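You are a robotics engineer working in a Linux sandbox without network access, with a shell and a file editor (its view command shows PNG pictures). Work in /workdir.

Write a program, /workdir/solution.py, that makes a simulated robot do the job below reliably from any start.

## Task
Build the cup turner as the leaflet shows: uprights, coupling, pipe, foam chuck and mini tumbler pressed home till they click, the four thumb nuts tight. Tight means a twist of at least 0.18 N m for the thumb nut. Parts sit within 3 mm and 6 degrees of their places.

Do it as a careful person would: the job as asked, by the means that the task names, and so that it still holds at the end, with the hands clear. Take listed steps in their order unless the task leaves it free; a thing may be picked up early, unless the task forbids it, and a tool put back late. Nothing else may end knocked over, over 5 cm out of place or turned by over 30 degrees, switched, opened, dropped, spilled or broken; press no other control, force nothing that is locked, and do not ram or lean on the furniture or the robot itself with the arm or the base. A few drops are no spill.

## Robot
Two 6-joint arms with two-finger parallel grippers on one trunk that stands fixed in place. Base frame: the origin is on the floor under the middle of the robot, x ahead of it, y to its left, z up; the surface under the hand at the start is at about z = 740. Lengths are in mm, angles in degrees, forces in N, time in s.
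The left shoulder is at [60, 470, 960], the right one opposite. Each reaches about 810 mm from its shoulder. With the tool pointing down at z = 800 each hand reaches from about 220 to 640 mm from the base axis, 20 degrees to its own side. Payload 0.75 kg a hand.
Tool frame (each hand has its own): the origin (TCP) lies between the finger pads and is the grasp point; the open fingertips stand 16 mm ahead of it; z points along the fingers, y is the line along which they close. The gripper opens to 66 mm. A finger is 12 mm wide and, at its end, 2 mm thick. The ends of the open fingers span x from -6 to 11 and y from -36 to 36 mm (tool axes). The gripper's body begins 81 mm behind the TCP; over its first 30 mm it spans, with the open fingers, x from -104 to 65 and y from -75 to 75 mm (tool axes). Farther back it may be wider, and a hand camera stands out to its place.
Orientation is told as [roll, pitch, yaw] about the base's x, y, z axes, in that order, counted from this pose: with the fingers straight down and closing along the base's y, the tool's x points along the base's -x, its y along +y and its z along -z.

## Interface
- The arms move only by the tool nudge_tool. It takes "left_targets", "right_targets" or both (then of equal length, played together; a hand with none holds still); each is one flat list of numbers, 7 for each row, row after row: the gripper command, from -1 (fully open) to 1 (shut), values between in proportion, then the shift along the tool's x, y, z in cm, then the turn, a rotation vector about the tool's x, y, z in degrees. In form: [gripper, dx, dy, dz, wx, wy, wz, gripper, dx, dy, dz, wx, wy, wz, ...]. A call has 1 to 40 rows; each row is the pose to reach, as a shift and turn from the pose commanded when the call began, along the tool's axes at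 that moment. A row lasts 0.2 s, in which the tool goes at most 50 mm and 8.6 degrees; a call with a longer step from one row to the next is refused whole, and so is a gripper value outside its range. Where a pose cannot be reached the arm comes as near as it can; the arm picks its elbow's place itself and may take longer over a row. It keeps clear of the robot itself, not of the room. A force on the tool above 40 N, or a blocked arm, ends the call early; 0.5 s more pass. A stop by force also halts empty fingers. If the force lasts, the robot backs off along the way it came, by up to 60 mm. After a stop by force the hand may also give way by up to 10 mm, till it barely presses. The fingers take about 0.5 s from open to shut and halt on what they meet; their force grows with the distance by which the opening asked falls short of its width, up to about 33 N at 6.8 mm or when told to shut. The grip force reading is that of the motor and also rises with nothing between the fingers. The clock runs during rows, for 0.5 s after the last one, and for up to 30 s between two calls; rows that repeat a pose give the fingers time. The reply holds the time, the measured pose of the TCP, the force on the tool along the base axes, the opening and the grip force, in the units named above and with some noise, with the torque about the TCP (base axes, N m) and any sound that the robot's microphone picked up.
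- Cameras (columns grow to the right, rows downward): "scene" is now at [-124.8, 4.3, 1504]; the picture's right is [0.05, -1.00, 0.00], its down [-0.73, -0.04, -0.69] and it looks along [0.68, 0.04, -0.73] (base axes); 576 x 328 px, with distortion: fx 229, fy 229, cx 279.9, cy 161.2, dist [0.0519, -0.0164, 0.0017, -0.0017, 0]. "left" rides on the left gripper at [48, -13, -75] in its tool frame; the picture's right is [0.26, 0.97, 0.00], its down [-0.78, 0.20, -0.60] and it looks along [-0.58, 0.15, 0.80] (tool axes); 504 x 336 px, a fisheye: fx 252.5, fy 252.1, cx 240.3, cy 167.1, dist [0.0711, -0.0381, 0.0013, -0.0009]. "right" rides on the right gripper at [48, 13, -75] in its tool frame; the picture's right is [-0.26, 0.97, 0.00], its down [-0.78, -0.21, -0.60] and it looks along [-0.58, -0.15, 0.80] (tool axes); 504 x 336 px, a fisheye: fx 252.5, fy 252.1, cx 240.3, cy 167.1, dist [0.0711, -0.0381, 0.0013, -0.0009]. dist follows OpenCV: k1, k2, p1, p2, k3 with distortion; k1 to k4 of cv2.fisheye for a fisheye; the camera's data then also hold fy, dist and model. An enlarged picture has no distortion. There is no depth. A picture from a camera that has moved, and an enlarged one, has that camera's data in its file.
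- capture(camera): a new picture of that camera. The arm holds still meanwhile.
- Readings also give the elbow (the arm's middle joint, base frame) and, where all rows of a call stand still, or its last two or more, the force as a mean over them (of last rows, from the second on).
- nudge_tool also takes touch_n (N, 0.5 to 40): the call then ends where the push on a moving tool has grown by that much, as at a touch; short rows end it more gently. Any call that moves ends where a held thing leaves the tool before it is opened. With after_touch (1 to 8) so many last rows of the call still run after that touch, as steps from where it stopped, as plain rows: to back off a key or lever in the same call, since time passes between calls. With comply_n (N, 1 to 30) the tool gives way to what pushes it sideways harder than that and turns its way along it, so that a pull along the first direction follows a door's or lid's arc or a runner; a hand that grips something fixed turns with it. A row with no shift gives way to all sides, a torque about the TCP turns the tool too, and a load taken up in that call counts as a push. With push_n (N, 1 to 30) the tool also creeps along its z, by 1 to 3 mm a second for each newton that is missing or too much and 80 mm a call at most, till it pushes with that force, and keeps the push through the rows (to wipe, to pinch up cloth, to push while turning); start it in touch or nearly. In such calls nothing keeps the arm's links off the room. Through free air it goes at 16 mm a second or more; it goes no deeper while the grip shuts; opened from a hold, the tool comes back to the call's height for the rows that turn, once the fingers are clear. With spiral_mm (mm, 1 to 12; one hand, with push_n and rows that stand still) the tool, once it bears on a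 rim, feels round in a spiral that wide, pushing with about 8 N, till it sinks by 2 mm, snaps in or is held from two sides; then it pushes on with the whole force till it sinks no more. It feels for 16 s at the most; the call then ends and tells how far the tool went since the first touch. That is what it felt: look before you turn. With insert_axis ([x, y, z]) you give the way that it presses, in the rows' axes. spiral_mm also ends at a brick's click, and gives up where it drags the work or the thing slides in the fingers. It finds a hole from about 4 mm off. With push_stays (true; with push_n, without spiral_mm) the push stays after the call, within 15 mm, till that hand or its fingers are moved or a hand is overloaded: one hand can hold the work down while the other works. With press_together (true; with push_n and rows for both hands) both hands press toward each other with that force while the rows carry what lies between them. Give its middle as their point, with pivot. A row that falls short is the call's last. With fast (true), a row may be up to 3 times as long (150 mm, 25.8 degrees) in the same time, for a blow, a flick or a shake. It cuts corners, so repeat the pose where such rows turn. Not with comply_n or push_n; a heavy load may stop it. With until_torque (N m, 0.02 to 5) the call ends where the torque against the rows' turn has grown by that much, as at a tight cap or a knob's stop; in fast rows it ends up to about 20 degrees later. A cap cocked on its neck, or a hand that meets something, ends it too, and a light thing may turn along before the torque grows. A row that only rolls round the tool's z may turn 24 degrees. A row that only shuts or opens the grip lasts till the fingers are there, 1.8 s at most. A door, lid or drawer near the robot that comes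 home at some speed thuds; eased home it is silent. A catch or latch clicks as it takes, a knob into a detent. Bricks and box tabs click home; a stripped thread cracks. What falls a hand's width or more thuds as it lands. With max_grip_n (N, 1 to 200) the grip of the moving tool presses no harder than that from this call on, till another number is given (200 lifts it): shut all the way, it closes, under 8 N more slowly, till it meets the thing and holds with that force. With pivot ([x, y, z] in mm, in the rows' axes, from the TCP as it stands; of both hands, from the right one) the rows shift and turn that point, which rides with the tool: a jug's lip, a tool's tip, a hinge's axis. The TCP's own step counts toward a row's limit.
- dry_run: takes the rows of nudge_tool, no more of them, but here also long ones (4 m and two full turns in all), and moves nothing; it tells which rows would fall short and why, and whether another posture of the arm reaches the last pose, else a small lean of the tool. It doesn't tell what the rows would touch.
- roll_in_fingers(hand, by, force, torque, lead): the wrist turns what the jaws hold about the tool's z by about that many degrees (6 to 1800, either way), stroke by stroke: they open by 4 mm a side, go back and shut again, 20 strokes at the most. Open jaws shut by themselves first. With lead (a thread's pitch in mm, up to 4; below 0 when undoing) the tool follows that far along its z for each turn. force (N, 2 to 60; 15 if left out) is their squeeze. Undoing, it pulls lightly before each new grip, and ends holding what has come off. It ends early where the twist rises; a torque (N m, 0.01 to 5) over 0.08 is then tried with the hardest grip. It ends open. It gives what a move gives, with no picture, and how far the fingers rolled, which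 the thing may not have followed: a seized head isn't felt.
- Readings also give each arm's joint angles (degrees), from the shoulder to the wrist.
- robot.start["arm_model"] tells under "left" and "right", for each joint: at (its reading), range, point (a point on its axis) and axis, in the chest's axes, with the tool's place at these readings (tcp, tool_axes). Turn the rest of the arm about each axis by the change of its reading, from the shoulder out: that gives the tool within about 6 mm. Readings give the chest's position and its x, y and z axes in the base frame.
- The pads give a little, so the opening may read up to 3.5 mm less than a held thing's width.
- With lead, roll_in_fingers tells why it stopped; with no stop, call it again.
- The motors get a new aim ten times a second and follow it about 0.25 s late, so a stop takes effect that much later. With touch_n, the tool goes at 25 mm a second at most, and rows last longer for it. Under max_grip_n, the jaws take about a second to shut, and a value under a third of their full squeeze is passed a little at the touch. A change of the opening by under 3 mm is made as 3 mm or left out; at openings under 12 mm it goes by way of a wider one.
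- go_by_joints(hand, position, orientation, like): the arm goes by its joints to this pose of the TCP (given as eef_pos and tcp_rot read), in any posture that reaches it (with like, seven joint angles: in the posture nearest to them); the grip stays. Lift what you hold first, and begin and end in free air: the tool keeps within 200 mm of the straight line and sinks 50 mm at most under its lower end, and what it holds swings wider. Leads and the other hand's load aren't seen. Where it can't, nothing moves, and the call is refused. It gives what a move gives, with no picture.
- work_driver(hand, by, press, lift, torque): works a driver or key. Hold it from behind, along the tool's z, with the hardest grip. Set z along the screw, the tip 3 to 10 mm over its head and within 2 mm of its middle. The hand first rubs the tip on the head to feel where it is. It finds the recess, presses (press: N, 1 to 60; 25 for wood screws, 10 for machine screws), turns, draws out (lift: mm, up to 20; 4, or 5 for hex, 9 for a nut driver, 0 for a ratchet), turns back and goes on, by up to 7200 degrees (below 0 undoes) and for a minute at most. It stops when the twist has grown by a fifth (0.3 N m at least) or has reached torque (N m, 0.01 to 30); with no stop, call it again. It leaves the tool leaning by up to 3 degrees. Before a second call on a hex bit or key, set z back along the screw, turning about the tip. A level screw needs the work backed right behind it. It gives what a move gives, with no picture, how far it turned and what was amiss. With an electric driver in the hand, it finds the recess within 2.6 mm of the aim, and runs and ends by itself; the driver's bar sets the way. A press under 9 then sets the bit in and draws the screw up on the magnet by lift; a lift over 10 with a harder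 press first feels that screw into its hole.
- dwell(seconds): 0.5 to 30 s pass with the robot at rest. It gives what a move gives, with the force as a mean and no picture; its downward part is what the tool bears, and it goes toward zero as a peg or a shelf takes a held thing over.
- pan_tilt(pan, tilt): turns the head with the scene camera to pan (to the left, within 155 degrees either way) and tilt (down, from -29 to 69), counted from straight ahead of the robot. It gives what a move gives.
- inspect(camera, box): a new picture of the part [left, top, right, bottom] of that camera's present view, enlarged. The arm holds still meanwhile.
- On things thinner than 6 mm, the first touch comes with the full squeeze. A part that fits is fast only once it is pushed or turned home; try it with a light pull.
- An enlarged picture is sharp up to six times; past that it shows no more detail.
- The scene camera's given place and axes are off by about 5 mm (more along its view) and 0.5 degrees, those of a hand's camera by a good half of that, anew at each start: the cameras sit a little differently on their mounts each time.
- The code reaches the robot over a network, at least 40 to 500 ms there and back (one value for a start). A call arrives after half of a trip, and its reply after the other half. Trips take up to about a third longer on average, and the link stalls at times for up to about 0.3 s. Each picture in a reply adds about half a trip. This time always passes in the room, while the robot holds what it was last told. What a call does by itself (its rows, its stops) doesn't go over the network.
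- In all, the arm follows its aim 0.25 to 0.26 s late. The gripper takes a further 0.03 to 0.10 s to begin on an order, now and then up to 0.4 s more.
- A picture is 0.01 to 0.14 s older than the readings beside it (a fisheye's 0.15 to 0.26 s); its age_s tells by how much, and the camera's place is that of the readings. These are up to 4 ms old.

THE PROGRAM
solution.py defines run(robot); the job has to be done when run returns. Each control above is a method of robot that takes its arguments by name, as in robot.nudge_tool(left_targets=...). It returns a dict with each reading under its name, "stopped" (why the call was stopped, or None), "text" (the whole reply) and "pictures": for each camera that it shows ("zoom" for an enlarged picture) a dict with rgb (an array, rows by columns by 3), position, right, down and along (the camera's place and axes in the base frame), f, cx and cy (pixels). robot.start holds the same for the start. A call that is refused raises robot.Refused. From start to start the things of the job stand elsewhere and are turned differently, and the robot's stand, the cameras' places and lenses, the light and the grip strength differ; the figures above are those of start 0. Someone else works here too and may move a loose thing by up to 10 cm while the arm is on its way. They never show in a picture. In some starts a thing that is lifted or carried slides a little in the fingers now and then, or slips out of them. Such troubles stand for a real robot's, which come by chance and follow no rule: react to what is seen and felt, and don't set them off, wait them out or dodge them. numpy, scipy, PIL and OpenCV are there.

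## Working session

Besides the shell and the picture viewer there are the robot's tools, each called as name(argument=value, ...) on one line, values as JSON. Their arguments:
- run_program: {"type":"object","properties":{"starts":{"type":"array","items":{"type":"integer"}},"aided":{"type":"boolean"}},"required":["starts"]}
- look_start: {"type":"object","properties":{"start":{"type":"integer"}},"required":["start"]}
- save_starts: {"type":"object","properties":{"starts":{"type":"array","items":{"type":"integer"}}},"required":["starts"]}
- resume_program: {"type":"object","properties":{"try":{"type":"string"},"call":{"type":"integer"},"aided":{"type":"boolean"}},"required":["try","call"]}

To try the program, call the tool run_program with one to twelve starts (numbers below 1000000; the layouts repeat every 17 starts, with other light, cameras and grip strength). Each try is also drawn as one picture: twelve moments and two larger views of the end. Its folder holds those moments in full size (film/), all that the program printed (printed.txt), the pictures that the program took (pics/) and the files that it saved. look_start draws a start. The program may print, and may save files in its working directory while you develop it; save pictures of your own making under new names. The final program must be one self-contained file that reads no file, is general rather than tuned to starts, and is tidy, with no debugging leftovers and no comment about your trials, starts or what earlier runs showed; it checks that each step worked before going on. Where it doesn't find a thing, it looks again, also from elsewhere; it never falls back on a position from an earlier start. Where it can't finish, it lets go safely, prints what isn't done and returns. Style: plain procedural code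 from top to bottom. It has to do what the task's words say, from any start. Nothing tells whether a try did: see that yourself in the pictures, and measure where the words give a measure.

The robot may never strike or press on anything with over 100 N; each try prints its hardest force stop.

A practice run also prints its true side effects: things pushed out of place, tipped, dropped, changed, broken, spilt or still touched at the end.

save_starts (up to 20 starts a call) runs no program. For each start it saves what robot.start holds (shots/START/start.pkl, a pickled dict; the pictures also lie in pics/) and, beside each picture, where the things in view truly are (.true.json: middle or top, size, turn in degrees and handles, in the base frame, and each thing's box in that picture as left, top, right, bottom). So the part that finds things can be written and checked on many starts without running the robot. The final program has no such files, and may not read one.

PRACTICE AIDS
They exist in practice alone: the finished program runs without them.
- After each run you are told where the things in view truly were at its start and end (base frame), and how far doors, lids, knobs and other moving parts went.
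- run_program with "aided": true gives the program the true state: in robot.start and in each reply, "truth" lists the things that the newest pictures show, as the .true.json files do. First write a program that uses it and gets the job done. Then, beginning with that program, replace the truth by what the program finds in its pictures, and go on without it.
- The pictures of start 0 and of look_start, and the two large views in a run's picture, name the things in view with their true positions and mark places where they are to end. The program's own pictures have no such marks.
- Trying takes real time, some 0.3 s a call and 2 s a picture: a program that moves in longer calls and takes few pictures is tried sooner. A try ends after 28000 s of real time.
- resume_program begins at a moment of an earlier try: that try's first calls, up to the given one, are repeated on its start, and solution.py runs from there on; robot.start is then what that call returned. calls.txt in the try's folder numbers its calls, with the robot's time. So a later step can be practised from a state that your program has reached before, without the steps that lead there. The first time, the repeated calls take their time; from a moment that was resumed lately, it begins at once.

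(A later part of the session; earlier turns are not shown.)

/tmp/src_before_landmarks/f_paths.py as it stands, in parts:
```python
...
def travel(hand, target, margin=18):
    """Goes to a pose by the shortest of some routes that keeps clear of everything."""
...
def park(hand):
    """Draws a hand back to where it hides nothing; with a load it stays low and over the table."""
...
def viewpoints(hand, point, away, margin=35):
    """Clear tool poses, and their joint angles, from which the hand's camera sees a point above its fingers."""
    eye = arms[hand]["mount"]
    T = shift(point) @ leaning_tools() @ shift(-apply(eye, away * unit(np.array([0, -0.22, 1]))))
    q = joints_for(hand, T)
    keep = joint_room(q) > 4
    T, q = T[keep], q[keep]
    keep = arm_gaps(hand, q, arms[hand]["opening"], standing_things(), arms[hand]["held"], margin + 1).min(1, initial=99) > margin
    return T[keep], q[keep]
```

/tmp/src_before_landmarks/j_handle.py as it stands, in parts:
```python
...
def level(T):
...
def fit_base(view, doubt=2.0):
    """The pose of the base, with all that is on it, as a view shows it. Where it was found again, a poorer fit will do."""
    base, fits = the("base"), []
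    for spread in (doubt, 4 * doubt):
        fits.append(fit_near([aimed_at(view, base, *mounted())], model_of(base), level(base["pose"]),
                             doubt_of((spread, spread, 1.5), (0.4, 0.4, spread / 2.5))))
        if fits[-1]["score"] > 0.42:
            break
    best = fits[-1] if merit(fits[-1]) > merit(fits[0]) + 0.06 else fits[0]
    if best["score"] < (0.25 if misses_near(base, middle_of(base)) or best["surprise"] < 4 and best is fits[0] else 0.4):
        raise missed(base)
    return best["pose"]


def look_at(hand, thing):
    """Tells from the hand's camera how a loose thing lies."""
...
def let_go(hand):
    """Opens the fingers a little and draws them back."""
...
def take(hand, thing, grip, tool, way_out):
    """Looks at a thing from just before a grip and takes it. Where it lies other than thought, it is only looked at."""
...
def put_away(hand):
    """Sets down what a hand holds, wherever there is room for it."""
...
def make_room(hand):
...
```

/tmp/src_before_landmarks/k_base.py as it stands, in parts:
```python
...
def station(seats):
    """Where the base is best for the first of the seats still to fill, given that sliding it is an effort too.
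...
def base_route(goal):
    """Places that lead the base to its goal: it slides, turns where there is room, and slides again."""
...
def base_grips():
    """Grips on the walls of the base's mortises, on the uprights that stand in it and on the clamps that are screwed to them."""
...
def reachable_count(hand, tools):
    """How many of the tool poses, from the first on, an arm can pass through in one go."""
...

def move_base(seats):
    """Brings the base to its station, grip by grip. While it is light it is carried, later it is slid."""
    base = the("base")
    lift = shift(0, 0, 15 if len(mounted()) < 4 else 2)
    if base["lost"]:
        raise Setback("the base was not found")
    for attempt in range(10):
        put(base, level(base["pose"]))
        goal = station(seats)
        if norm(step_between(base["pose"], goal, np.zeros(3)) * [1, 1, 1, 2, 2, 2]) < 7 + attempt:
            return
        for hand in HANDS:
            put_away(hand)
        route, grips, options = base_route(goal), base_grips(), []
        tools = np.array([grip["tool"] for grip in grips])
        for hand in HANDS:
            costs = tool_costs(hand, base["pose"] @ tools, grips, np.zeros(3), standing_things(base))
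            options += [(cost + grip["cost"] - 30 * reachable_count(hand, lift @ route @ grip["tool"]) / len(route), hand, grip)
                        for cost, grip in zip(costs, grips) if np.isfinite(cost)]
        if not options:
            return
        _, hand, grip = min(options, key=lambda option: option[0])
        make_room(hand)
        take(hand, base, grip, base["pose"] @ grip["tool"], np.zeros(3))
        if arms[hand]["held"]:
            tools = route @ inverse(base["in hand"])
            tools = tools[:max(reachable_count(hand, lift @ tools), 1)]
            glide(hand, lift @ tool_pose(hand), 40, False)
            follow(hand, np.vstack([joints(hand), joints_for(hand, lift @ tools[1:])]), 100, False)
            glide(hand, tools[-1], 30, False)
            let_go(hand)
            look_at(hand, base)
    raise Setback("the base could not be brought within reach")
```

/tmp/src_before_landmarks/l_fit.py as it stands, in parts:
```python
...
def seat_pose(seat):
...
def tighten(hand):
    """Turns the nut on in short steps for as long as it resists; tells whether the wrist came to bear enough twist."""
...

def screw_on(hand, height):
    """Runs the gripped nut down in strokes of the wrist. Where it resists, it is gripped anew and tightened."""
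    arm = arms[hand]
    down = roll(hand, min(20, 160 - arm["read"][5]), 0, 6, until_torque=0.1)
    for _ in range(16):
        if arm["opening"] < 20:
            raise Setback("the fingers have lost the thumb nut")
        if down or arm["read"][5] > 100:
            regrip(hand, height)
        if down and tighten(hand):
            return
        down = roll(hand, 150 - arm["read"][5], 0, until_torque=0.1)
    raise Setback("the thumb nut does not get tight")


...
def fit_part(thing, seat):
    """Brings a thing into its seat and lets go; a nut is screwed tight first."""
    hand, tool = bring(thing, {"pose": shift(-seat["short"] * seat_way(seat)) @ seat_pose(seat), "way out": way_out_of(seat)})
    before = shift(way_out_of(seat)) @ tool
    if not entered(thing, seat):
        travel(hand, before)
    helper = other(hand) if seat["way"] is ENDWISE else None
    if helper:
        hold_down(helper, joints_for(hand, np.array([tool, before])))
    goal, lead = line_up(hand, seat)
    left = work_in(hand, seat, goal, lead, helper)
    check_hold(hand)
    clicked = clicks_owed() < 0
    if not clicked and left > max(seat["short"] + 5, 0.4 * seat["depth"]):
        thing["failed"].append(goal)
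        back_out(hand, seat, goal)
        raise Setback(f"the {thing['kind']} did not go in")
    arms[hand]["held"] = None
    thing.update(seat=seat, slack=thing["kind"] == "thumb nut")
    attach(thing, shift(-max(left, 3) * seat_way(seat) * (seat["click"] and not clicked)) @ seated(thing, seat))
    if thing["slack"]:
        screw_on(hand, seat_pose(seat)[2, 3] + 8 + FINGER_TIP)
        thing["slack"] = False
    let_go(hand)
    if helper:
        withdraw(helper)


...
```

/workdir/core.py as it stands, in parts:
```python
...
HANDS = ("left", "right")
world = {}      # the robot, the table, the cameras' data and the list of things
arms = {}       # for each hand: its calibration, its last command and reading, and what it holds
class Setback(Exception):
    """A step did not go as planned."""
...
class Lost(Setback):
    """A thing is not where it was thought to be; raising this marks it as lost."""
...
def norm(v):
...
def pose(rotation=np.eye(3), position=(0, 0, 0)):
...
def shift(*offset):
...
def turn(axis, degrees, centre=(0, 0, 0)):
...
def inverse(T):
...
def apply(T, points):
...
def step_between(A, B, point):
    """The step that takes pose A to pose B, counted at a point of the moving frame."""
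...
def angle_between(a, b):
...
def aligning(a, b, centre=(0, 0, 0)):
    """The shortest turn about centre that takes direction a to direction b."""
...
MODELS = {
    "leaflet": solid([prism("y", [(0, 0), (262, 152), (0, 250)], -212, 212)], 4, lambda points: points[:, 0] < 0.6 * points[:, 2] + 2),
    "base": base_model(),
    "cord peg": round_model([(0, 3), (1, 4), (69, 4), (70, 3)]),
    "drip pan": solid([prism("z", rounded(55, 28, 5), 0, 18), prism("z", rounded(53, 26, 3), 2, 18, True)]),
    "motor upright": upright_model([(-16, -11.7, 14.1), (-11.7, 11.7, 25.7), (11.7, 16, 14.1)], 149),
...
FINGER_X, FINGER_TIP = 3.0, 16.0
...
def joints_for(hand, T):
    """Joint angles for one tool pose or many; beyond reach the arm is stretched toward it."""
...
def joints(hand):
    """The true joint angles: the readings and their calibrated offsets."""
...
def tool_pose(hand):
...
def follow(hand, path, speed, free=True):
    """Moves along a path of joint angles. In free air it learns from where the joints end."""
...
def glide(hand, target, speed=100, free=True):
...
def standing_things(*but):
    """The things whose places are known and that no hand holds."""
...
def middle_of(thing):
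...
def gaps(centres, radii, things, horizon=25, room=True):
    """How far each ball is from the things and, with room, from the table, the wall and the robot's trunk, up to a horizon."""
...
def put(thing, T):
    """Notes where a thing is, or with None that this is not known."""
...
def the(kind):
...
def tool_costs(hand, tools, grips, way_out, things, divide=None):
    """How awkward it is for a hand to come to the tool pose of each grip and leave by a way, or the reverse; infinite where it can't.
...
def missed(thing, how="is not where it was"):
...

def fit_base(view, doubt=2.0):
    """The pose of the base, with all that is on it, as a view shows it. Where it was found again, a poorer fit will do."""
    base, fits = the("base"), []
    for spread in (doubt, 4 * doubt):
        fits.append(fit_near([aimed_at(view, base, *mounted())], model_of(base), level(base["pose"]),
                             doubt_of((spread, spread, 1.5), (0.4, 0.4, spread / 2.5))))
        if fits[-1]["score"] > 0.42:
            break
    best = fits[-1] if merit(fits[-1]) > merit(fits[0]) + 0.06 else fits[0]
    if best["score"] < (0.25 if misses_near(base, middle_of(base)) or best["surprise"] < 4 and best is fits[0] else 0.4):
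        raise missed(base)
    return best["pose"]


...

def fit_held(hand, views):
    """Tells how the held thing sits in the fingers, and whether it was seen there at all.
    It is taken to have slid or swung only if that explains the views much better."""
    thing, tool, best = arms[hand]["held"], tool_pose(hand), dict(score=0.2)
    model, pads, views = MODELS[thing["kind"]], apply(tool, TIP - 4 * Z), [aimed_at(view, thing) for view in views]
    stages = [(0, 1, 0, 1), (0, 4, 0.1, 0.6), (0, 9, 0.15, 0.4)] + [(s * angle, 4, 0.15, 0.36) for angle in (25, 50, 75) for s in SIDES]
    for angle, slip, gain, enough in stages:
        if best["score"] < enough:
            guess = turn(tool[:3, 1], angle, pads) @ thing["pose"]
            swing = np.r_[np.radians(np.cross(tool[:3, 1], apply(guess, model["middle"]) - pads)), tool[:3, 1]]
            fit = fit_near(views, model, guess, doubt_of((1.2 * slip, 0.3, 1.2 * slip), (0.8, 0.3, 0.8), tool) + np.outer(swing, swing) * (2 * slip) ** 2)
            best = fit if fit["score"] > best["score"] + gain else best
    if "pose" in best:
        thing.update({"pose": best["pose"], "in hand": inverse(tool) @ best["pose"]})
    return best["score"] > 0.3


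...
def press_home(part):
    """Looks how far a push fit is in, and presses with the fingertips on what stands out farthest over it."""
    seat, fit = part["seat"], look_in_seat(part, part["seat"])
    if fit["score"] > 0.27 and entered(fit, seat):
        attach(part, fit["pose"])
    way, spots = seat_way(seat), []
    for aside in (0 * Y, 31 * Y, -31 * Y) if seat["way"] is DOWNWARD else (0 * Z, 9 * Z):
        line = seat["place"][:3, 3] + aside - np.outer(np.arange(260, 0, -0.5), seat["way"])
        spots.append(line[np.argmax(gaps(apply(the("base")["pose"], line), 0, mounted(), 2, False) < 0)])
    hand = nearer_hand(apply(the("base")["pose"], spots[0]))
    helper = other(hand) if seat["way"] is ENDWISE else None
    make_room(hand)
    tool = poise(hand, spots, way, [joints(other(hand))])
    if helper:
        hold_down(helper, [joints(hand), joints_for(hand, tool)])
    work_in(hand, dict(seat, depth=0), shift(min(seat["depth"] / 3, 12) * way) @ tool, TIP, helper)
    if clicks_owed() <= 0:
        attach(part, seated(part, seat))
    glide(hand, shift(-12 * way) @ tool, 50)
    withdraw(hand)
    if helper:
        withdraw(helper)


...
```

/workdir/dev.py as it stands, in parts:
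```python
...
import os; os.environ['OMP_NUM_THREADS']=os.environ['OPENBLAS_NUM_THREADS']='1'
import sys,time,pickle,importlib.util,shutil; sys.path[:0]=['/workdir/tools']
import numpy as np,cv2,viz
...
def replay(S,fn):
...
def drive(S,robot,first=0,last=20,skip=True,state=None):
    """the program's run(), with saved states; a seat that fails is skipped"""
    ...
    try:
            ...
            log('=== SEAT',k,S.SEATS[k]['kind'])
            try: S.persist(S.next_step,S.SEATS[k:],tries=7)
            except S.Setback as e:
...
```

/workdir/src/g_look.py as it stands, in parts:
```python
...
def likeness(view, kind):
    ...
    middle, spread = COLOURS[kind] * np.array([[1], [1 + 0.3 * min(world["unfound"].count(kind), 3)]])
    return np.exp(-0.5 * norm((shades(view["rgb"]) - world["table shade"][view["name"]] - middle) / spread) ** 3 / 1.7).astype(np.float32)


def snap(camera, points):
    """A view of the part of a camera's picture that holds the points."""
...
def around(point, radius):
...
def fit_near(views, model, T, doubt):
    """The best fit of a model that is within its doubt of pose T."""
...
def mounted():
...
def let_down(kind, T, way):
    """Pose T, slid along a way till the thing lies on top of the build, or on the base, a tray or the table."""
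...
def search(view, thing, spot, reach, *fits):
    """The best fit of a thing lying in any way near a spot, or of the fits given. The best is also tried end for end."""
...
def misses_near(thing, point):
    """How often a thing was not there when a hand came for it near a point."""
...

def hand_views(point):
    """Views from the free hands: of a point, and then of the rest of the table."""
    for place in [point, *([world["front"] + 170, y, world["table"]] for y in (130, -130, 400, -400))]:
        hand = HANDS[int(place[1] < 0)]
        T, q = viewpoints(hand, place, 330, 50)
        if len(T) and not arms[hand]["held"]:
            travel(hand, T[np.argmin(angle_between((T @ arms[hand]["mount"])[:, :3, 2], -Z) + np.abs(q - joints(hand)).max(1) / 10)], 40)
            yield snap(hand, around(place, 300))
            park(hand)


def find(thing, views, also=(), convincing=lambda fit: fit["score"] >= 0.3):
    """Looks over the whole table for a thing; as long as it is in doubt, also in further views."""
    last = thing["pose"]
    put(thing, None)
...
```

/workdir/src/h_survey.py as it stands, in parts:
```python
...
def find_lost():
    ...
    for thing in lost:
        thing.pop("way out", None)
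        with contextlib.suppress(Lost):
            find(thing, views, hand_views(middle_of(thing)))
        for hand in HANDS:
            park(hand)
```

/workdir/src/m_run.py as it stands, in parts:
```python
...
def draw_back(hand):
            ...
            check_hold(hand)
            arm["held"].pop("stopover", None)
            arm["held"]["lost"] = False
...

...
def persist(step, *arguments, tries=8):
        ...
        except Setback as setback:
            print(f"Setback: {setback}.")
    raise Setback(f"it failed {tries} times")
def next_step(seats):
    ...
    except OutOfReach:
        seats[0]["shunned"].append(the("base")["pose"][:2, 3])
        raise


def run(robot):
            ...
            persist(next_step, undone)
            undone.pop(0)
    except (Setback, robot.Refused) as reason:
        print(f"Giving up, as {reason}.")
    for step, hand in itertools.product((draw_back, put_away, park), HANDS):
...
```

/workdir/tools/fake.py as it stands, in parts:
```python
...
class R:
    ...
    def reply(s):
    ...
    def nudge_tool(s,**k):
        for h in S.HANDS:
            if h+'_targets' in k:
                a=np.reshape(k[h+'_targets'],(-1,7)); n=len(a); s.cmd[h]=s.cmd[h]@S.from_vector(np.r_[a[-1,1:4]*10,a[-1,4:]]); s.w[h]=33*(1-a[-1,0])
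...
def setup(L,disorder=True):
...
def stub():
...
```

```bash
cd /workdir; python - <<'E'
import sys; sys.path.insert(0,'/tmp'); from ed import *
sub('src/j_handle.py','''as a view shows it. Where it was found again, a poorer fit will do."""''','''as a view shows it. Each time it was found again, a poorer fit will do."""''')
sub('src/j_handle.py','''    if best["score"] < (0.25 if misses_near(base, middle_of(base)) or best["surprise"] < 4 and best is fits[0] else 0.4):
''','''    misses = misses_near(base, middle_of(base))
    if best["score"] < (0.25 - 0.06 * misses if misses or best["surprise"] < 4 and best is fits[0] else 0.4):
''')
sub('src/m_run.py','''            undone.pop(0)
''','''            undone.pop(0)
            the("base")["misses"].clear()
''')
sub('src/l_fit.py','''        screw_on(hand, seat_pose(seat)[2, 3] + 8 + FINGER_TIP)
''','''        screw_on(hand, seat_pose(seat)[2, 3] + 8 + FINGER_TIP)
''')
sub('src/l_fit.py','''def screw_on(hand, height):
    """Runs the gripped nut down in strokes of the wrist. Where it resists, it is gripped anew and tightened."""
    arm = arms[hand]
''','''def screw_on(hand, height):
    """Runs the gripped nut down in strokes of the wrist. Where it resists, it is gripped anew and tightened.
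    The base creeps along with the hand meanwhile."""
    arm, offset = arms[hand], the("base")["pose"][:2, 3] - tool_pose(hand)[:2, 3]
''')
sub('src/l_fit.py','''        if down and tighten(hand):
            return
''','''        put(the("base"), pose(the("base")["pose"][:3, :3], np.r_[tool_pose(hand)[:2, 3] + offset, the("base")["pose"][2, 3]]))
        if down and tighten(hand):
            return
''')
cut('src/k_base.py','def move_base(',None,'''def move_base(seats):
    """Brings the base to its station, grip by grip, or as near as it will come. While it is light it is carried, later it is slid."""
    base, away = the("base"), np.inf
    lift = shift(0, 0, 15 if len(mounted()) < 4 else 4)
    if base["lost"]:
        raise Setback("the base was not found")
    for attempt in range(10):
        put(base, level(base["pose"]))
        goal = station(seats)
        before, away = away, norm(step_between(base["pose"], goal, np.zeros(3)) * [1, 1, 1, 2, 2, 2])
        if away < 7 + attempt or before - 3 < away < 25:
            return
        for hand in HANDS:
            put_away(hand)
        route, grips, options = base_route(goal), base_grips(), []
        tools = np.array([grip["tool"] for grip in grips])
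        for hand in HANDS:
            costs = tool_costs(hand, base["pose"] @ tools, grips, np.zeros(3), standing_things(base))
            options += [(cost + grip["cost"] - 30 * reachable_count(hand, lift @ route @ grip["tool"]) / len(route), hand, grip)
                        for cost, grip in zip(costs, grips) if np.isfinite(cost)]
        if not options:
            return
        _, hand, grip = min(options, key=lambda option: option[0])
        make_room(hand)
        take(hand, base, grip, base["pose"] @ grip["tool"], np.zeros(3))
        if arms[hand]["held"]:
            tools = route @ inverse(base["in hand"])
            tools = tools[:max(reachable_count(hand, lift @ tools), 1)]
            glide(hand, lift @ tool_pose(hand), 40, False)
            follow(hand, np.vstack([joints(hand), joints_for(hand, lift @ tools[1:])]), 100, False)
            glide(hand, tools[-1], 30, False)
            let_go(hand)
            look_at(hand, base)
    raise Setback("the base could not be brought within reach")
''')
E
./build.sh; cat > /tmp/b1.py <<'E'
import sys,pickle,numpy as np,glob,re; sys.path.insert(0,'/workdir'); import core as S,dev
np.set_printoptions(suppress=True,precision=1,linewidth=150)
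for run in sorted(glob.glob('/workdir/runs/04[139]_*')):
    L=open(run+'/log.txt').read().split('SAVED',1)[1]; n=0
    for k,cam in re.findall(r'#(\d+) search base (\w+)',L)[:12]:
        d=dev.replay(S,f'{run}/ov/{int(k):03d}.pkl'); S.world.update({'unfound':[],**d['world']}); S.arms.update(d['arms'])
        th=S.world['things'][d['index']]; f=S.search(d['view'],th,d['spot'],d['reach'])
        print(run[14:],k,cam,len(S.mounted()),'old %.2f/%.2f new %.2f/%.2f'%(d['fit']['score'],d['fit'].get('overlap',0),f['score'],f.get('overlap',0)),f['pose'][:3,3] if 'pose' in f else '')
E
timeout 500 python /tmp/b1.py
```

```text
041_start44 207 scene 10 old 0.55/0.27 new 0.60/0.30 [320.   59.8 737.8]
041_start44 208 scene 10 old 0.54/0.27 new 0.59/0.29 [320.1  59.8 737.9]
041_start49 313 scene 18 old 0.52/0.23 new 0.60/0.24 [305.2  89.1 737.3]
041_start49 314 scene 18 old 0.53/0.24 new 0.61/0.24 [305.2  89.  737.2]
043_start58 217 scene 10 old 0.49/0.25 new 0.55/0.30 [404.4  17.1 740. ]
043_start58 218 scene 10 old 0.51/0.26 new 0.57/0.30 [404.1  17.1 740.3]
043_start58 306 scene 17 old 0.42/0.20 new 0.48/0.25 [435.9 -86.8 738.7]
043_start58 307 scene 17 old 0.20/0.20 new 0.23/0.27 [450.3 -94.3 740. ]
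043_start58 308 scene 17 old 0.44/0.20 new 0.50/0.25 [436.  -86.9 738.5]
043_start58 318 scene 17 old 0.39/0.19 new 0.44/0.19 [403.8 -33.5 738.1]
043_start58 319 scene 17 old 0.36/0.19 new 0.40/0.19 [403.5 -33.9 740. ]
043_start58 320 right 17 old 0.19/0.15 new 0.22/0.20 [398.5 -27.4 736.6]
043_start58 321 left 17 old 0.12/0.12 new 0.08/0.13 [414.3   6.  739. ]
043_start58 322 right 17 old 0.27/0.19 new 0.32/0.26 [418.  -46.8 738.8]
043_start58 323 left 17 old 0.03/0.02 new 0.04/0.02 [336.  636.  739.7]
043_start58 324 right 17 old 0.14/0.11 new 0.17/0.13 [ 529.7 -152.   742.8]Traceback (most recent call last):
  File "/tmp/b1.py", line 4, in <module>
    L=open(run+'/log.txt').read().split('SAVED',1)[1]; n=0
      ~~~~~~~~~~~~~~~~~~~~~~~~~~~~~~~~~~~~~~~~~~~~^^^
IndexError: list index out of range
```

```bash
cd /workdir; cat > tools/fault.py <<'E'
"""dry run with injected faults: fault.py layout:seed ..."""
import sys; sys.path.insert(0,'/workdir/tools')
from fake import *
import fake, collections
rng=np.random.default_rng(0); P=lambda p: rng.random()<p*K; K=float(os.environ.get('K',1)); ev=[]
def drop(th,xy,spread,same=False):
    m=S.MODELS[th['kind']]; keep=th['pose']; th['pose']=None
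    for k in range(200):
        p=np.r_[xy+rng.normal(0,spread+k/4,2),800]
        if p[0]<S.world['front']+25 or p[0]>S.world['front']+380: continue
        up=S.RESTS[th['kind']][rng.integers(len(S.RESTS[th['kind']]))]
        R=S.turn(S.Z,rng.uniform(0,360))@(S.pose(keep[:3,:3]) if same else S.aligning(np.array(up,float),S.Z))
        T=S.let_down(th['kind'],S.shift(p)@R@S.shift(-m['middle']),-S.Z)
        if S.gaps(S.apply(T,S.SKINS[th['kind']])+0.5*S.Z,0,S.standing_things(),3,False).min()>0 and S.apply(T,m['hull'])[:,2].min()<765: break
    th['pose']=keep; th['true']=T; ev.append('%s->%s up%s'%(th['kind'],S.apply(T,m['middle']).round().astype(int).tolist(),T[2,:3].round(1).tolist()))
def inject():
    nt=R.nudge_tool
    def nudge(s,**k):
        r=nt(s,**k)
        for h in S.HANDS:
            th=S.arms[h]['held']
            if h+'_targets' in k and th and th['kind']!='base' and s.width[h] and len(k[h+'_targets'])>50 and P(0.025):
                s.width[h]=s.w[h]=0; ev.append('SLIP'); drop(th,S.tool_pose(h)[:2,3],25); return dict(s.reply(),stopped='slipped')
        return dict(r,stopped='force') if P(0.003) else r
    R.nudge_tool=nudge
    la=S.look_at
    def look_at(h,th):
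        if th['kind']!='base' and 'stopover' not in th and 'way out' not in th and P(0.04): ev.append('MOVED'); drop(th,S.middle_of(th)[:2],45,True)
        if 'true' in th or P(0.04): raise S.missed(th)
        la(h,th)
    S.look_at=look_at
    def find(th,views,also=(),*a):
        last=th['pose']; S.put(th,None)
        if P(0.25):
            for k,v in enumerate(also):
                if P(0.4): break
        if P(0.1): S.put(th,last); raise S.Lost('not found',th)
        T=th.pop('true',None)
        S.put(th,T if T is not None else last if th['kind']=='base' or 'way out' in th else S.let_down(th['kind'],last,-S.Z)); th.update(lost=False,sure=False)
    S.find=find; S.table_views=lambda:[0]; S.check_tray=lambda t:0
    def faulty(n,p,bad):
        f=getattr(S,n); setattr(S,n,lambda *a,**k: bad(f,*a) if P(p) else f(*a,**k))
    def throw(e): raise e
    faulty('fit_base',0.02,lambda f,*a:throw(S.missed(S.the('base'))))
    faulty('fit_held',0.03,lambda f,*a:False)
    faulty('settle',0.015,lambda f,*a:throw(S.Setback('settle')))
    faulty('screw_on',0.15,lambda f,*a:throw(S.Setback('screw')))
    def wi(f,h,seat,*a):
        if seat['click'] and P(0.6/K): r=f(h,seat,*a); S.world['clicks']-=1; ev.append('NOCLICK'); return r
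        ev.append('STUCK'); return seat['depth']+1
    faulty('work_in',0.08,wi)
    faulty('look_in_seat',0.06,lambda f,*a:dict(f(*a),sits=False,score=rng.uniform(.1,.6)))
stub(); inject()
for arg in sys.argv[1:]:
    L,seed=map(int,arg.split(':')); rng=np.random.default_rng(seed); ev.clear(); t0=time.process_time()
    K0,K=K,0; r=setup(L); K=K0; S.world['table shade']=dict(a=0,b=0,c=0)
    for seat in S.SEATS: seat['shunned']=[]
    S.wake=S.survey=lambda *a:0; S.print=lambda *a:ev.append('%d: '%len(S.mounted())+' '.join(a).replace('Setback: ',''))
    try: S.run(r)
    except Exception: ev.append('CRASH '+traceback.format_exc())
    ok='built' in ev[-1]
    print(arg,'OK' if ok else 'FAIL','calls %d cpu %.0f events %d'%(r.n,time.process_time()-t0,len(ev)),'' if ok else ' | '.join(ev[-16:]),flush=True)
E
(timeout 560 python tools/fault.py 14:1 13:2 9:3 0:4 7:5 > /tmp/g1.txt 2>&1 & timeout 560 python tools/fault.py 1:6 5:7 11:8 4:9 8:10 > /tmp/g2.txt 2>&1; wait); cat /tmp/g1.txt /tmp/g2.txt
```

```text
14:1 OK calls 504 cpu 126 events 21 
13:2 FAIL calls 281 cpu 113 events 14 1: the cord peg is not seen in the fingers. | 1: the cord peg was not reached, as settle. | 5: the motor is not home. | 10: screw. | 9: the thumb nut is not home. | STUCK | 9: the thumb nut did not go in. | 10: screw. | 9: the thumb nut is not home. | 9: the thumb nut was not reached, as settle. | 9: no grip on the thumb nut leads to its place. | 9: no grip on the thumb nut leads to its place. | 9: Giving up, as it failed 8 times. | 9: Not done: thumb nut, thumb nut, coupling, pipe, pipe clamp, washer, washer, thumb nut, thumb nut, foam chuck, tumbler
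9:3 OK calls 514 cpu 99 events 25 
0:4 FAIL calls 409 cpu 83 events 27 STUCK | 14: the washer did not go in. | SLIP | washer->[391, 107, 742] up[0.0, -0.0, 1.0] | 14: the move was stopped: slipped. | 14: no grip on the washer leads to its place. | 15: no grip on the washer leads to its place. | 15: the base is not where it was. | 15: no grip on the washer leads to its place. | 15: the base is not where it was. | 15: no grip on the washer leads to its place. | 15: no grip on the washer leads to its place. | 15: no grip on the washer leads to its place. | 15: no grip on the washer leads to its place. | 15: Giving up, as it failed 8 times. | 15: Not done: washer, thumb nut, thumb nut, foam chuck, tumbler
7:5 OK calls 554 cpu 87 events 27 
1:6 OK calls 434 cpu 65 events 11 
5:7 OK calls 471 cpu 100 events 14 
11:8 OK calls 428 cpu 83 events 9 
4:9 OK calls 501 cpu 89 events 11 
8:10 OK calls 533 cpu 100 events 28 
```

```bash
cd /workdir; for r in runs/0{36,37,38,39,40,41,42,43,49}_*; do [ -f $r/log.txt ] && echo "$r $(grep -c '=== SEAT' $r/log.txt) seats; $(grep -E '=== SEAT|PRINT' $r/log.txt | awk '/=== SEAT/{s=$5} /PRINT/{sub(/.*PRINT (Setback: )?/,""); printf "%s:%s ", s, substr($0,1,44)}' | sed 's/the //g; s/ is not where it was./ NW/g' | cut -c1-420)"; done; grep -h "thud" runs/0{3,4}*/log.txt | cut -c1-120 | head
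```

```text
runs/036_start17 20 seats; 0:base NW 9:thumb nut is not home. 9:thumb nut is not home. 9:thumb nut is not home. 9:thumb nut is not home. 9:FAILED seat 9 thumb nut it failed 4 times 10:thumb nut is not home. 10:thumb nut is not home. 10:thumb nut is not home. 10:thumb nut is not home. 10:FAILED seat 10 thumb nut it failed 4 times 16:thumb nut was not reached, as something  16:thumb nut is not home. 16:thumb nut is not home. 17:no hand reaches b
runs/036_start25 4 seats; 3:move was stopped: stopped in row 5 (left 3:motor upright NW 3:motor upright NW 3:motor upright NW 3:FAILED seat 3 motor upright it failed 4 time 
runs/036_start26 20 seats; 9:thumb nut is not home. 9:thumb nut is not home. 9:thumb nut is not home. 9:thumb nut is not home. 9:FAILED seat 9 thumb nut it failed 4 times 10:thumb nut is not home. 10:thumb nut is not home. 10:thumb nut is not home. 10:thumb nut is not home. 10:FAILED seat 10 thumb nut it failed 4 times 16:no grip on thumb nut leads to its place. 16:no hand reaches base. 16:no hand reaches base. 16:no hand reaches base. 16:FAIL
runs/036_start31 20 seats; 4:pipe upright did not go in. 9:base NW 9:thumb nut is not home. 9:thumb nut is not home. 9:thumb nut is not home. 9:FAILED seat 9 thumb nut it failed 4 times 10:thumb nut is not home. 10:thumb nut is not home. 10:thumb nut is not home. 10:thumb nut is not home. 10:FAILED seat 10 thumb nut it failed 4 times 13:pipe clamp NW 16:thumb nut is not home. 16:thumb nut is not home. 17:thumb nut is not home. 17:thumb nut is 
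runs/037_start41 20 seats; 2:drip pan NW 16:base NW 
runs/037_start42 20 seats; 
runs/037_start43 17 seats; 1:cord peg did not go in. 1:cord peg did not go in. 14:washer has slid in fingers. 16:something is in hand's way. 16:thumb nut has slid in fingers. 16:thumb nut has slid in fingers. 16:thumb nut did not go in. 16:FAILED seat 16 thumb nut it failed 4 times 16:Traceback (most recent call last): 
runs/037_start47 20 seats; 17:thumb nut did not go in. 17:base NW 17:thumb nut NW 17:no grip on thumb nut leads to its place. 17:FAILED seat 17 thumb nut it failed 4 times 18:no grip on foam chuck leads to its place 
runs/038_start43 0 seats; 
runs/039_start43 0 seats; 
runs/040_start43 1 seats; 
runs/041_start44 20 seats; 9:base NW 16:no grip on thumb nut leads to its place. 17:no grip on thumb nut leads to its place. 18:foam chuck was missed by fingers. 18:foam chuck was missed by fingers. 
runs/041_start45 20 seats; 4:move was stopped: stopped in row 6 (left 18:foam chuck NW 
runs/041_start46 20 seats; 
runs/041_start49 20 seats; 0:cord peg did not go in. 17:base NW 
runs/042_start44 0 seats; 
runs/043_start58 20 seats; 3:move was stopped: stopped in row 6 (left 9:base NW 16:base NW 17:move was stopped: stopped in row 12 (lef 17:base NW 17:move was stopped: stopped in row 6 (left 17:base NW 17:FAILED seat 17 thumb nut it failed 4 times 18:base was not found. 18:move was stopped: stopped in row 6 (left 18:base NW 18:move was stopped: stopped in row 6 (left 18:FAILED seat 18 foam chuck it failed 4 times 19:base NW 19:move was stopped:
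runs/043_start60 0 seats; :left tray was not found. :left tray was not found. :Traceback (most recent call last): 
runs/043_start64 20 seats; 3:motor upright NW 12:tumbler was not reached, as something is 12:no clear way was found. 12:pipe is not home. 18:no grip on foam chuck leads to its place 19:tumbler did not go in. 19:tumbler did not go in. 19:tumbler did not go in. 19:base NW 19:FAILED seat 19 tumbler it failed 4 times 
runs/043_start65 20 seats; 9:thumb nut NW 9:thumb nut NW 9:thumb nut NW 10:thumb nut NW 17:thumb nut was missed by fingers. 17:thumb nut NW 17:no grip on thumb nut leads to its place. 17:no grip on thumb nut leads to its place. 17:FAILED seat 17 thumb nut it failed 4 times 
runs/049_start75 20 seats; 
runs/049_start77 20 seats; 9:no grip on thumb nut leads to its place. 9:base NW 10:base NW 19:base NW 19:base NW 19:base NW 19:base was not found. 19:base NW 19:base NW 19:base was not found. 19:FAILED seat 19 tumbler it failed 7 times 
runs/049_start81 13 seats; 9:base NW 12:pipe was not reached, as something is in 12:pipe NW 12:pipe NW 12:pipe NW 12:pipe NW 12:pipe NW 12:pipe NW 12:FAILED seat 12 pipe it failed 7 times 
runs/049_start82 20 seats; 12:move was stopped: stopped in row 6 (righ 13:no grip on pipe clamp leads to its place 13:no grip on pipe clamp leads to its place 13:no grip on pipe clamp leads to its place 13:base could not be brought within reach. 13:no grip on pipe clamp leads to its place 13:base could not be brought within reach. 13:no grip on pipe clamp leads to its place 13:FAILED seat 13 pipe clamp it failed 7 times 
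[1066 2368s]   >> nudge_tool None ['heard: thud']
[1688 3127s]   >> nudge_tool None ['heard: thud']
[746 1595s]   >> nudge_tool None ['heard: thud, thud']
[798 1844s]   >> nudge_tool None ['heard: thud']
```

```bash
cd /workdir; python - <<'E'
import sys; sys.path.insert(0,'/tmp'); from ed import *
sub('src/m_run.py','''            the("base")["misses"].clear()
''','')
sub('src/m_run.py','''        seats[0]["shunned"].append(the("base")["pose"][:2, 3])
        raise
''','''        seats[0]["shunned"].append(the("base")["pose"][:2, 3])
        raise
    the("base")["misses"].clear()
''')
sub('src/m_run.py','tries=8','tries=12')
cut('src/g_look.py','def hand_views(','def find(','''def hand_views(point):
    """Views from the free hands: of a point, and then of the rest of the table."""
    for place in [point, *([world["front"] + 170, y, world["table"]] for y in (130, -130, 400, -400))]:
        hand = HANDS[int(place[1] < 0)]
        if arms[hand]["held"]:
            continue
        with contextlib.suppress(Setback):
            T, q = viewpoints(hand, place, 330, 50)
            travel(hand, T[np.argmin(angle_between((T @ arms[hand]["mount"])[:, :3, 2], -Z) + np.abs(q - joints(hand)).max(1) / 10)], 40)
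            yield snap(hand, around(place, 300))
            park(hand)


''')
sub('src/f_paths.py','''    return T[keep], q[keep]

''','''    if not keep.any():
        raise Setback(f"the {hand} hand finds no place to look from")
    return T[keep], q[keep]

''')
sub('src/h_survey.py','''        thing.pop("way out", None)
        with contextlib.suppress(Lost):
            find(thing, views, hand_views(middle_of(thing)))
''','''        before = middle_of(thing)
        with contextlib.suppress(Lost):
            find(thing, views, hand_views(before))
        if norm((middle_of(thing) - before)[:2]) > 10:
            thing.pop("way out", None)
''')
E
./build.sh; sed -i 's/S.SEATS\[k:\],tries=7/S.SEATS[k:],tries=8/' dev.py; python /tmp/p1.py runs/049_start82/state_13.pkl | tail -2; grep -n -B8 -A12 "left the tool" runs/049_start82/log.txt | cut -c1-200; python - <<'E'
import sys,numpy as np; sys.path.insert(0,'/workdir'); import core as S,dev
for n in (347,398):
    d=dev.replay(S,f'/workdir/runs/049_start77/ov/{n}.pkl'); v=d['view']
    print(S.fit_near([v],d['model'],d['T'],d['doubt'])['score'],end=' -> ')
    v['covers']=[(dict(m,pieces=m['pieces'][:1]) if m is S.MODELS['tumbler'] else m,P,f) for m,P,f in v['covers']]
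    print(S.fit_near([v],d['model'],d['T'],d['doubt'])['score'])
E
```

```text
lot 2 72 from here [23, 0] to seat [6, 11]
left [316.7 273.6 760.4] [ 0.   0.5 -0.9]
532-[491 1037s] SAVED 12 real 1474 cpu 236 {'real_nudge_tool': 1013, 'n_nudge_tool': 373, 'real_pan_tilt': 1, 'n_pan_tilt': 1, 'real_capture': 1, 'n_capture': 1, 'real_inspect': 198, 'n_inspect': 116}
533-[491 1037s] === SEAT 12 pipe
534-[491 1037s] station [344.9 -32.7 738.5] base [344.9 -32.7 738.5] -89
535-[491 1037s] PLAN pipe right w 26.6 firm here tcp [ 622.4 -340.7  780.3] z [0.26, -0.01, -0.97] x [-0.05, -1.0, -0.0] 0.9s
536-[494 1047s]   #226 pipe right sc 0.78 su 1 [ 0.  -0.1 -0.8  0.6  0.1  0.4] 0.4s
537-[495 1049s]   settle 1 [-0.2  0.6 -1.   0.1  0.1 -0. ]
538-[497 1052s]   settle 1 [ 0.2 -0.2  0.4  0.2 -0.1 -0.2]
539-[498 1054s]   shut tcp [ 622.  -341.2  780.8] F [ 2.8  0.9 -0.2] M [-0.02, 0.08, 0.03] w 24.8 g 32.7
540:[499 1056s]   >> nudge_tool stopped in row 6 (right hand): the held thing left the tool; the commanded pose is now the measured one ['stopped in row 6 (right hand): the held thing left the tool; t
541:[499 1056s] PRINT Setback: the move was stopped: stopped in row 6 (right hand): the held thing left the tool; the commanded pose is now the measured one.
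542-[504 1063s]   #227 left tray scene sc 0.93 su 1 [ 0.6  1.1 -0.2 -0.1  0.  -0.2] 0.4s
543-[505 1063s]   #228 right tray scene sc 0.72 su 2 [-1.4 -0.2 -0.2  0.1 -0.  -0.1] 0.4s
544-[509 1063s]   #229 search pipe scene sc 0.60 su 0 ov 0.66 [ 620.2 -425.5  771.3] up [1.0, 0.0, 0.01] 1.8s
545-[509 1063s] station [344.9 -32.7 738.5] base [344.9 -32.7 738.5] -89
546-[509 1063s] PLAN pipe right w 26.6 firm here tcp [ 622.2 -342.7  781. ] z [0.26, 0.24, -0.93] x [0.01, -0.97, -0.25] 1.1s
547-[511 1074s]   #230 pipe right sc 0.81 su 0 [ 0.4  0.1 -1.2  0.5 -0.1  0.6] 0.7s
548-[511 1074s]   #231 search pipe right sc 0.81 su -12 ov 0.55 [ 620.6 -425.4  770.2] up [1.0, -0.0, -0.0] 1.5s
549-[512 1078s]   settle 1 [ 0.6 -0.4 -0.5 -0.2  0.2 -0.2]
550-[513 1080s]   settle 0 [ 0.3 -0.1 -0.3  0.1 -0.1 -0.2]
551-[514 1081s]   shut tcp [ 622.  -343.2  779.9] F [1.2 0.1 0.2] M [0.1, 0.03, -0.03] w 24.8 g 33.3
552-[515 1083s] PLAN pipe right w 26.6 firm seat tcp [343.7  43.7 849.6] z [-0.0, 0.26, -0.97] x [0.02, -0.97, -0.26] 1.0s
553-[522 1102s]   hold_down tcp [398.3 130.4 774.2] F [ 2.6 -1.1 21.9] M [-0.34, 0.1, -0.15] w 1.7 g 0.0
--
997-[1238 2402s]   look_in_seat True 0.75 [-0.1 -0.3  0.  -0.5  0.3  0.3]
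998-[1238 2402s] SAVED 18 real 3623 cpu 442 {'real_nudge_tool': 2802, 'n_nudge_tool': 1004, 'real_pan_tilt': 1, 'n_pan_tilt': 1, 'real_capture': 1, 'n_capture': 1, 'real_inspect': 351, 'n_inspect': 23
999-[1238 2402s] === SEAT 18 foam chuck
1000-[1238 2402s] station [346.3 -59.9 738.5] base [346.3 -59.9 738.5] -89
1001-[1238 2402s] PLAN foam chuck right w 44 firm here tcp [ 547.7 -349.4  782.7] z [-0.0, -0.0, -1.0] x [-0.05, -1.0, 0.0] 0.9s
1002-[1240 2409s]   #365 foam chuck right sc 0.72 su 2 [-2.5  0.4  1.4 -0.1 -0.1  0.3] 0.4s
1003-[1241 2412s]   settle 1 [ 0.8 -0.4  0.5 -0.  -0.2 -0. ]
1004-[1243 2415s]   settle 1 [ 1.  -0.   0.2 -0.  -0.   0. ]
1005:[1244 2416s]   >> nudge_tool stopped in row 2 (right hand): the held thing left the tool; the commanded pose is now the measured one ['stopped in row 2 (right hand): the held thing left the tool;
1006-[1246 2419s] PLAN foam chuck right w 44 firm seat tcp [ 348.4 -148.2  849.4] z [0.0, -0.0, -1.0] x [0.02, -1.0, 0.0] 1.0s
1007-[1253 2434s]   hold_down tcp [347.   66.9 892.3] F [ 0.8 -0.6 21. ] M [-0.17, -0.04, 0.0] w 1.7 g 0.1
1008-[1254 2434s]   #366 base+ right sc 0.69 su 1 [-0.2 -0.1  1.3 -0.1  0.2  0.2] 0.7s
1009-[1254 2434s]   #367 foam chuck right sc 0.37 su 2 [ 0.4  0.1 -0.5  0.  -0.  -0.1] 0.1s
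1010-[1254 2434s]   #368 foam chuck right sc 0.37 su 2 [ 0.4  0.1 -0.5  0.  -0.  -0.1] 0.2s
1011-[1254 2434s]   #369 foam chuck right sc 0.37 su 2 [ 0.4  0.1 -0.5  0.  -0.  -0.1] 0.4s
1012-[1254 2434s]   held seen True [-0.1 -0.4  0.7  0.  -0.   0.1]
1013-[1256 2440s]   settle 2 [ 0.3 -0.1  0.5 -0.  -0.2  0.1]
1014-[1257 2440s]   #370 base+ right sc 0.61 su 1 [ 0.6  0.1  1.4 -0.   0.  -0.1] 0.7s
1015-[1257 2440s]   #371 foam chuck right sc 0.67 su 0 [ 0.2  0.   0.2  0.  -0.1  0.1] 0.2s
1016-[1257 2440s]   held seen True [-0.1 -0.5  0.5  0.1 -0.1 -0.1]
1017-[1258 2442s]   push n2 f0 miss [-0.7  0.5 -0.4 -0.2  0.2 -0.1] tcp [ 348.  -174.7  850.8] F [-3.4 -4.2  1.4] help [346.9  67.  892.3] [ 0.5 -2.  20.2]
0.20308030316682676 -> 0.5409561003036367
0.22738637321493638 -> 0.5100156399030863Traceback (most recent call last):
  File "<stdin>", line 25, in <module>
  File "/tmp/ed.py", line 2, in sub
    fn='/workdir/'+fn; s=open(fn).read(); assert s.count(a)==1,(fn,a,s.count(a)); open(fn,'w').write(s.replace(a,b))
                                                 ^^^^^^^^^^^^^
AssertionError: ('/workdir/src/f_paths.py', '    return T[keep], q[keep]\n\n', 0)
```

```bash
cd /workdir; python - <<'E'
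import sys; sys.path.insert(0,'/tmp'); from ed import *
sub('src/f_paths.py','''    return T[keep], q[keep]
''','''    if not keep.any():
        raise Setback(f"the {hand} hand finds no place to look from")
    return T[keep], q[keep]
''')
sub('src/h_survey.py','''        thing.pop("way out", None)
        with contextlib.suppress(Lost):
            find(thing, views, hand_views(middle_of(thing)))
''','''        before = middle_of(thing)
        with contextlib.suppress(Lost):
            find(thing, views, hand_views(before))
        if norm((middle_of(thing) - before)[:2]) > 10:
            thing.pop("way out", None)
''')
E
./build.sh; (timeout 300 python tools/fault.py 14:11 13:12 > /tmp/g1.txt 2>&1 & timeout 300 python tools/fake.py 14 5 > /tmp/g2.txt 2>&1; wait); cut -c1-900 /tmp/g1.txt /tmp/g2.txt; tools/mk.sh 'last=20'
```

```text
14:11 OK calls 529 cpu 141 events 20 
14 t 1213 calls 387 pics 100 cpu 66 BASE [362. -38.] | cord peg r[-5, -48] R<15 R>seat15 | motor upright L<45 L>seat45 | pipe upright L<15 L>seat15 | motor L<15 L>seat0 | thumb nut R<0 R>stop0 L<45 L>stop45 L<0 L>seat0 | thumb nut R<0 R>stop0 L<45 L>stop45 L<0 L>seat0 | coupling L<0 L>seat0 helpr[90, 52, 22]/0 | pipe R<15 R>seat15 helpl[-151, 52, 22]/45 | pipe clamp L<30 L>stop60 L<45 L>seat45 | washer L<15 L>seat15 | foam chuck R<0 R>seat0 helpl[-125, 0, 138]/0 | tumbler R<0 R>seat0 helpl[-125, 0, 138]/0
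5 t 1242 calls 399 pics 102 cpu 91 BASE [412. 100.] | cord peg l[-11, -48] R<0 R>air90 L<air90 L>seat0 | cord peg R<45 R>seat45 | drip pan R<15 R>seat15 | pipe upright L<15 L>seat15 | motor L<15 L>seat0 | thumb nut R<15 R>stop15 L<0 L>seat0 | thumb nut R<15 R>stop15 L<0 L>seat0 | coupling L<0 L>seat0 helpr[90, 52, 22]/15 | pipe R<33 R>air33 L<air15 L>seat0 helpr[146, -52, 22]/0 | thumb nut R<0 R>stop0 L<0 L>seat0 | thumb nut R<0 R>stop0 L<0 L>seat0 | foam chuck R<15 R>seat15 helpl[-125, 0, 138]/0 | tumbler R<15 R>seat15 helpl[-125, 0, 138]/0
```

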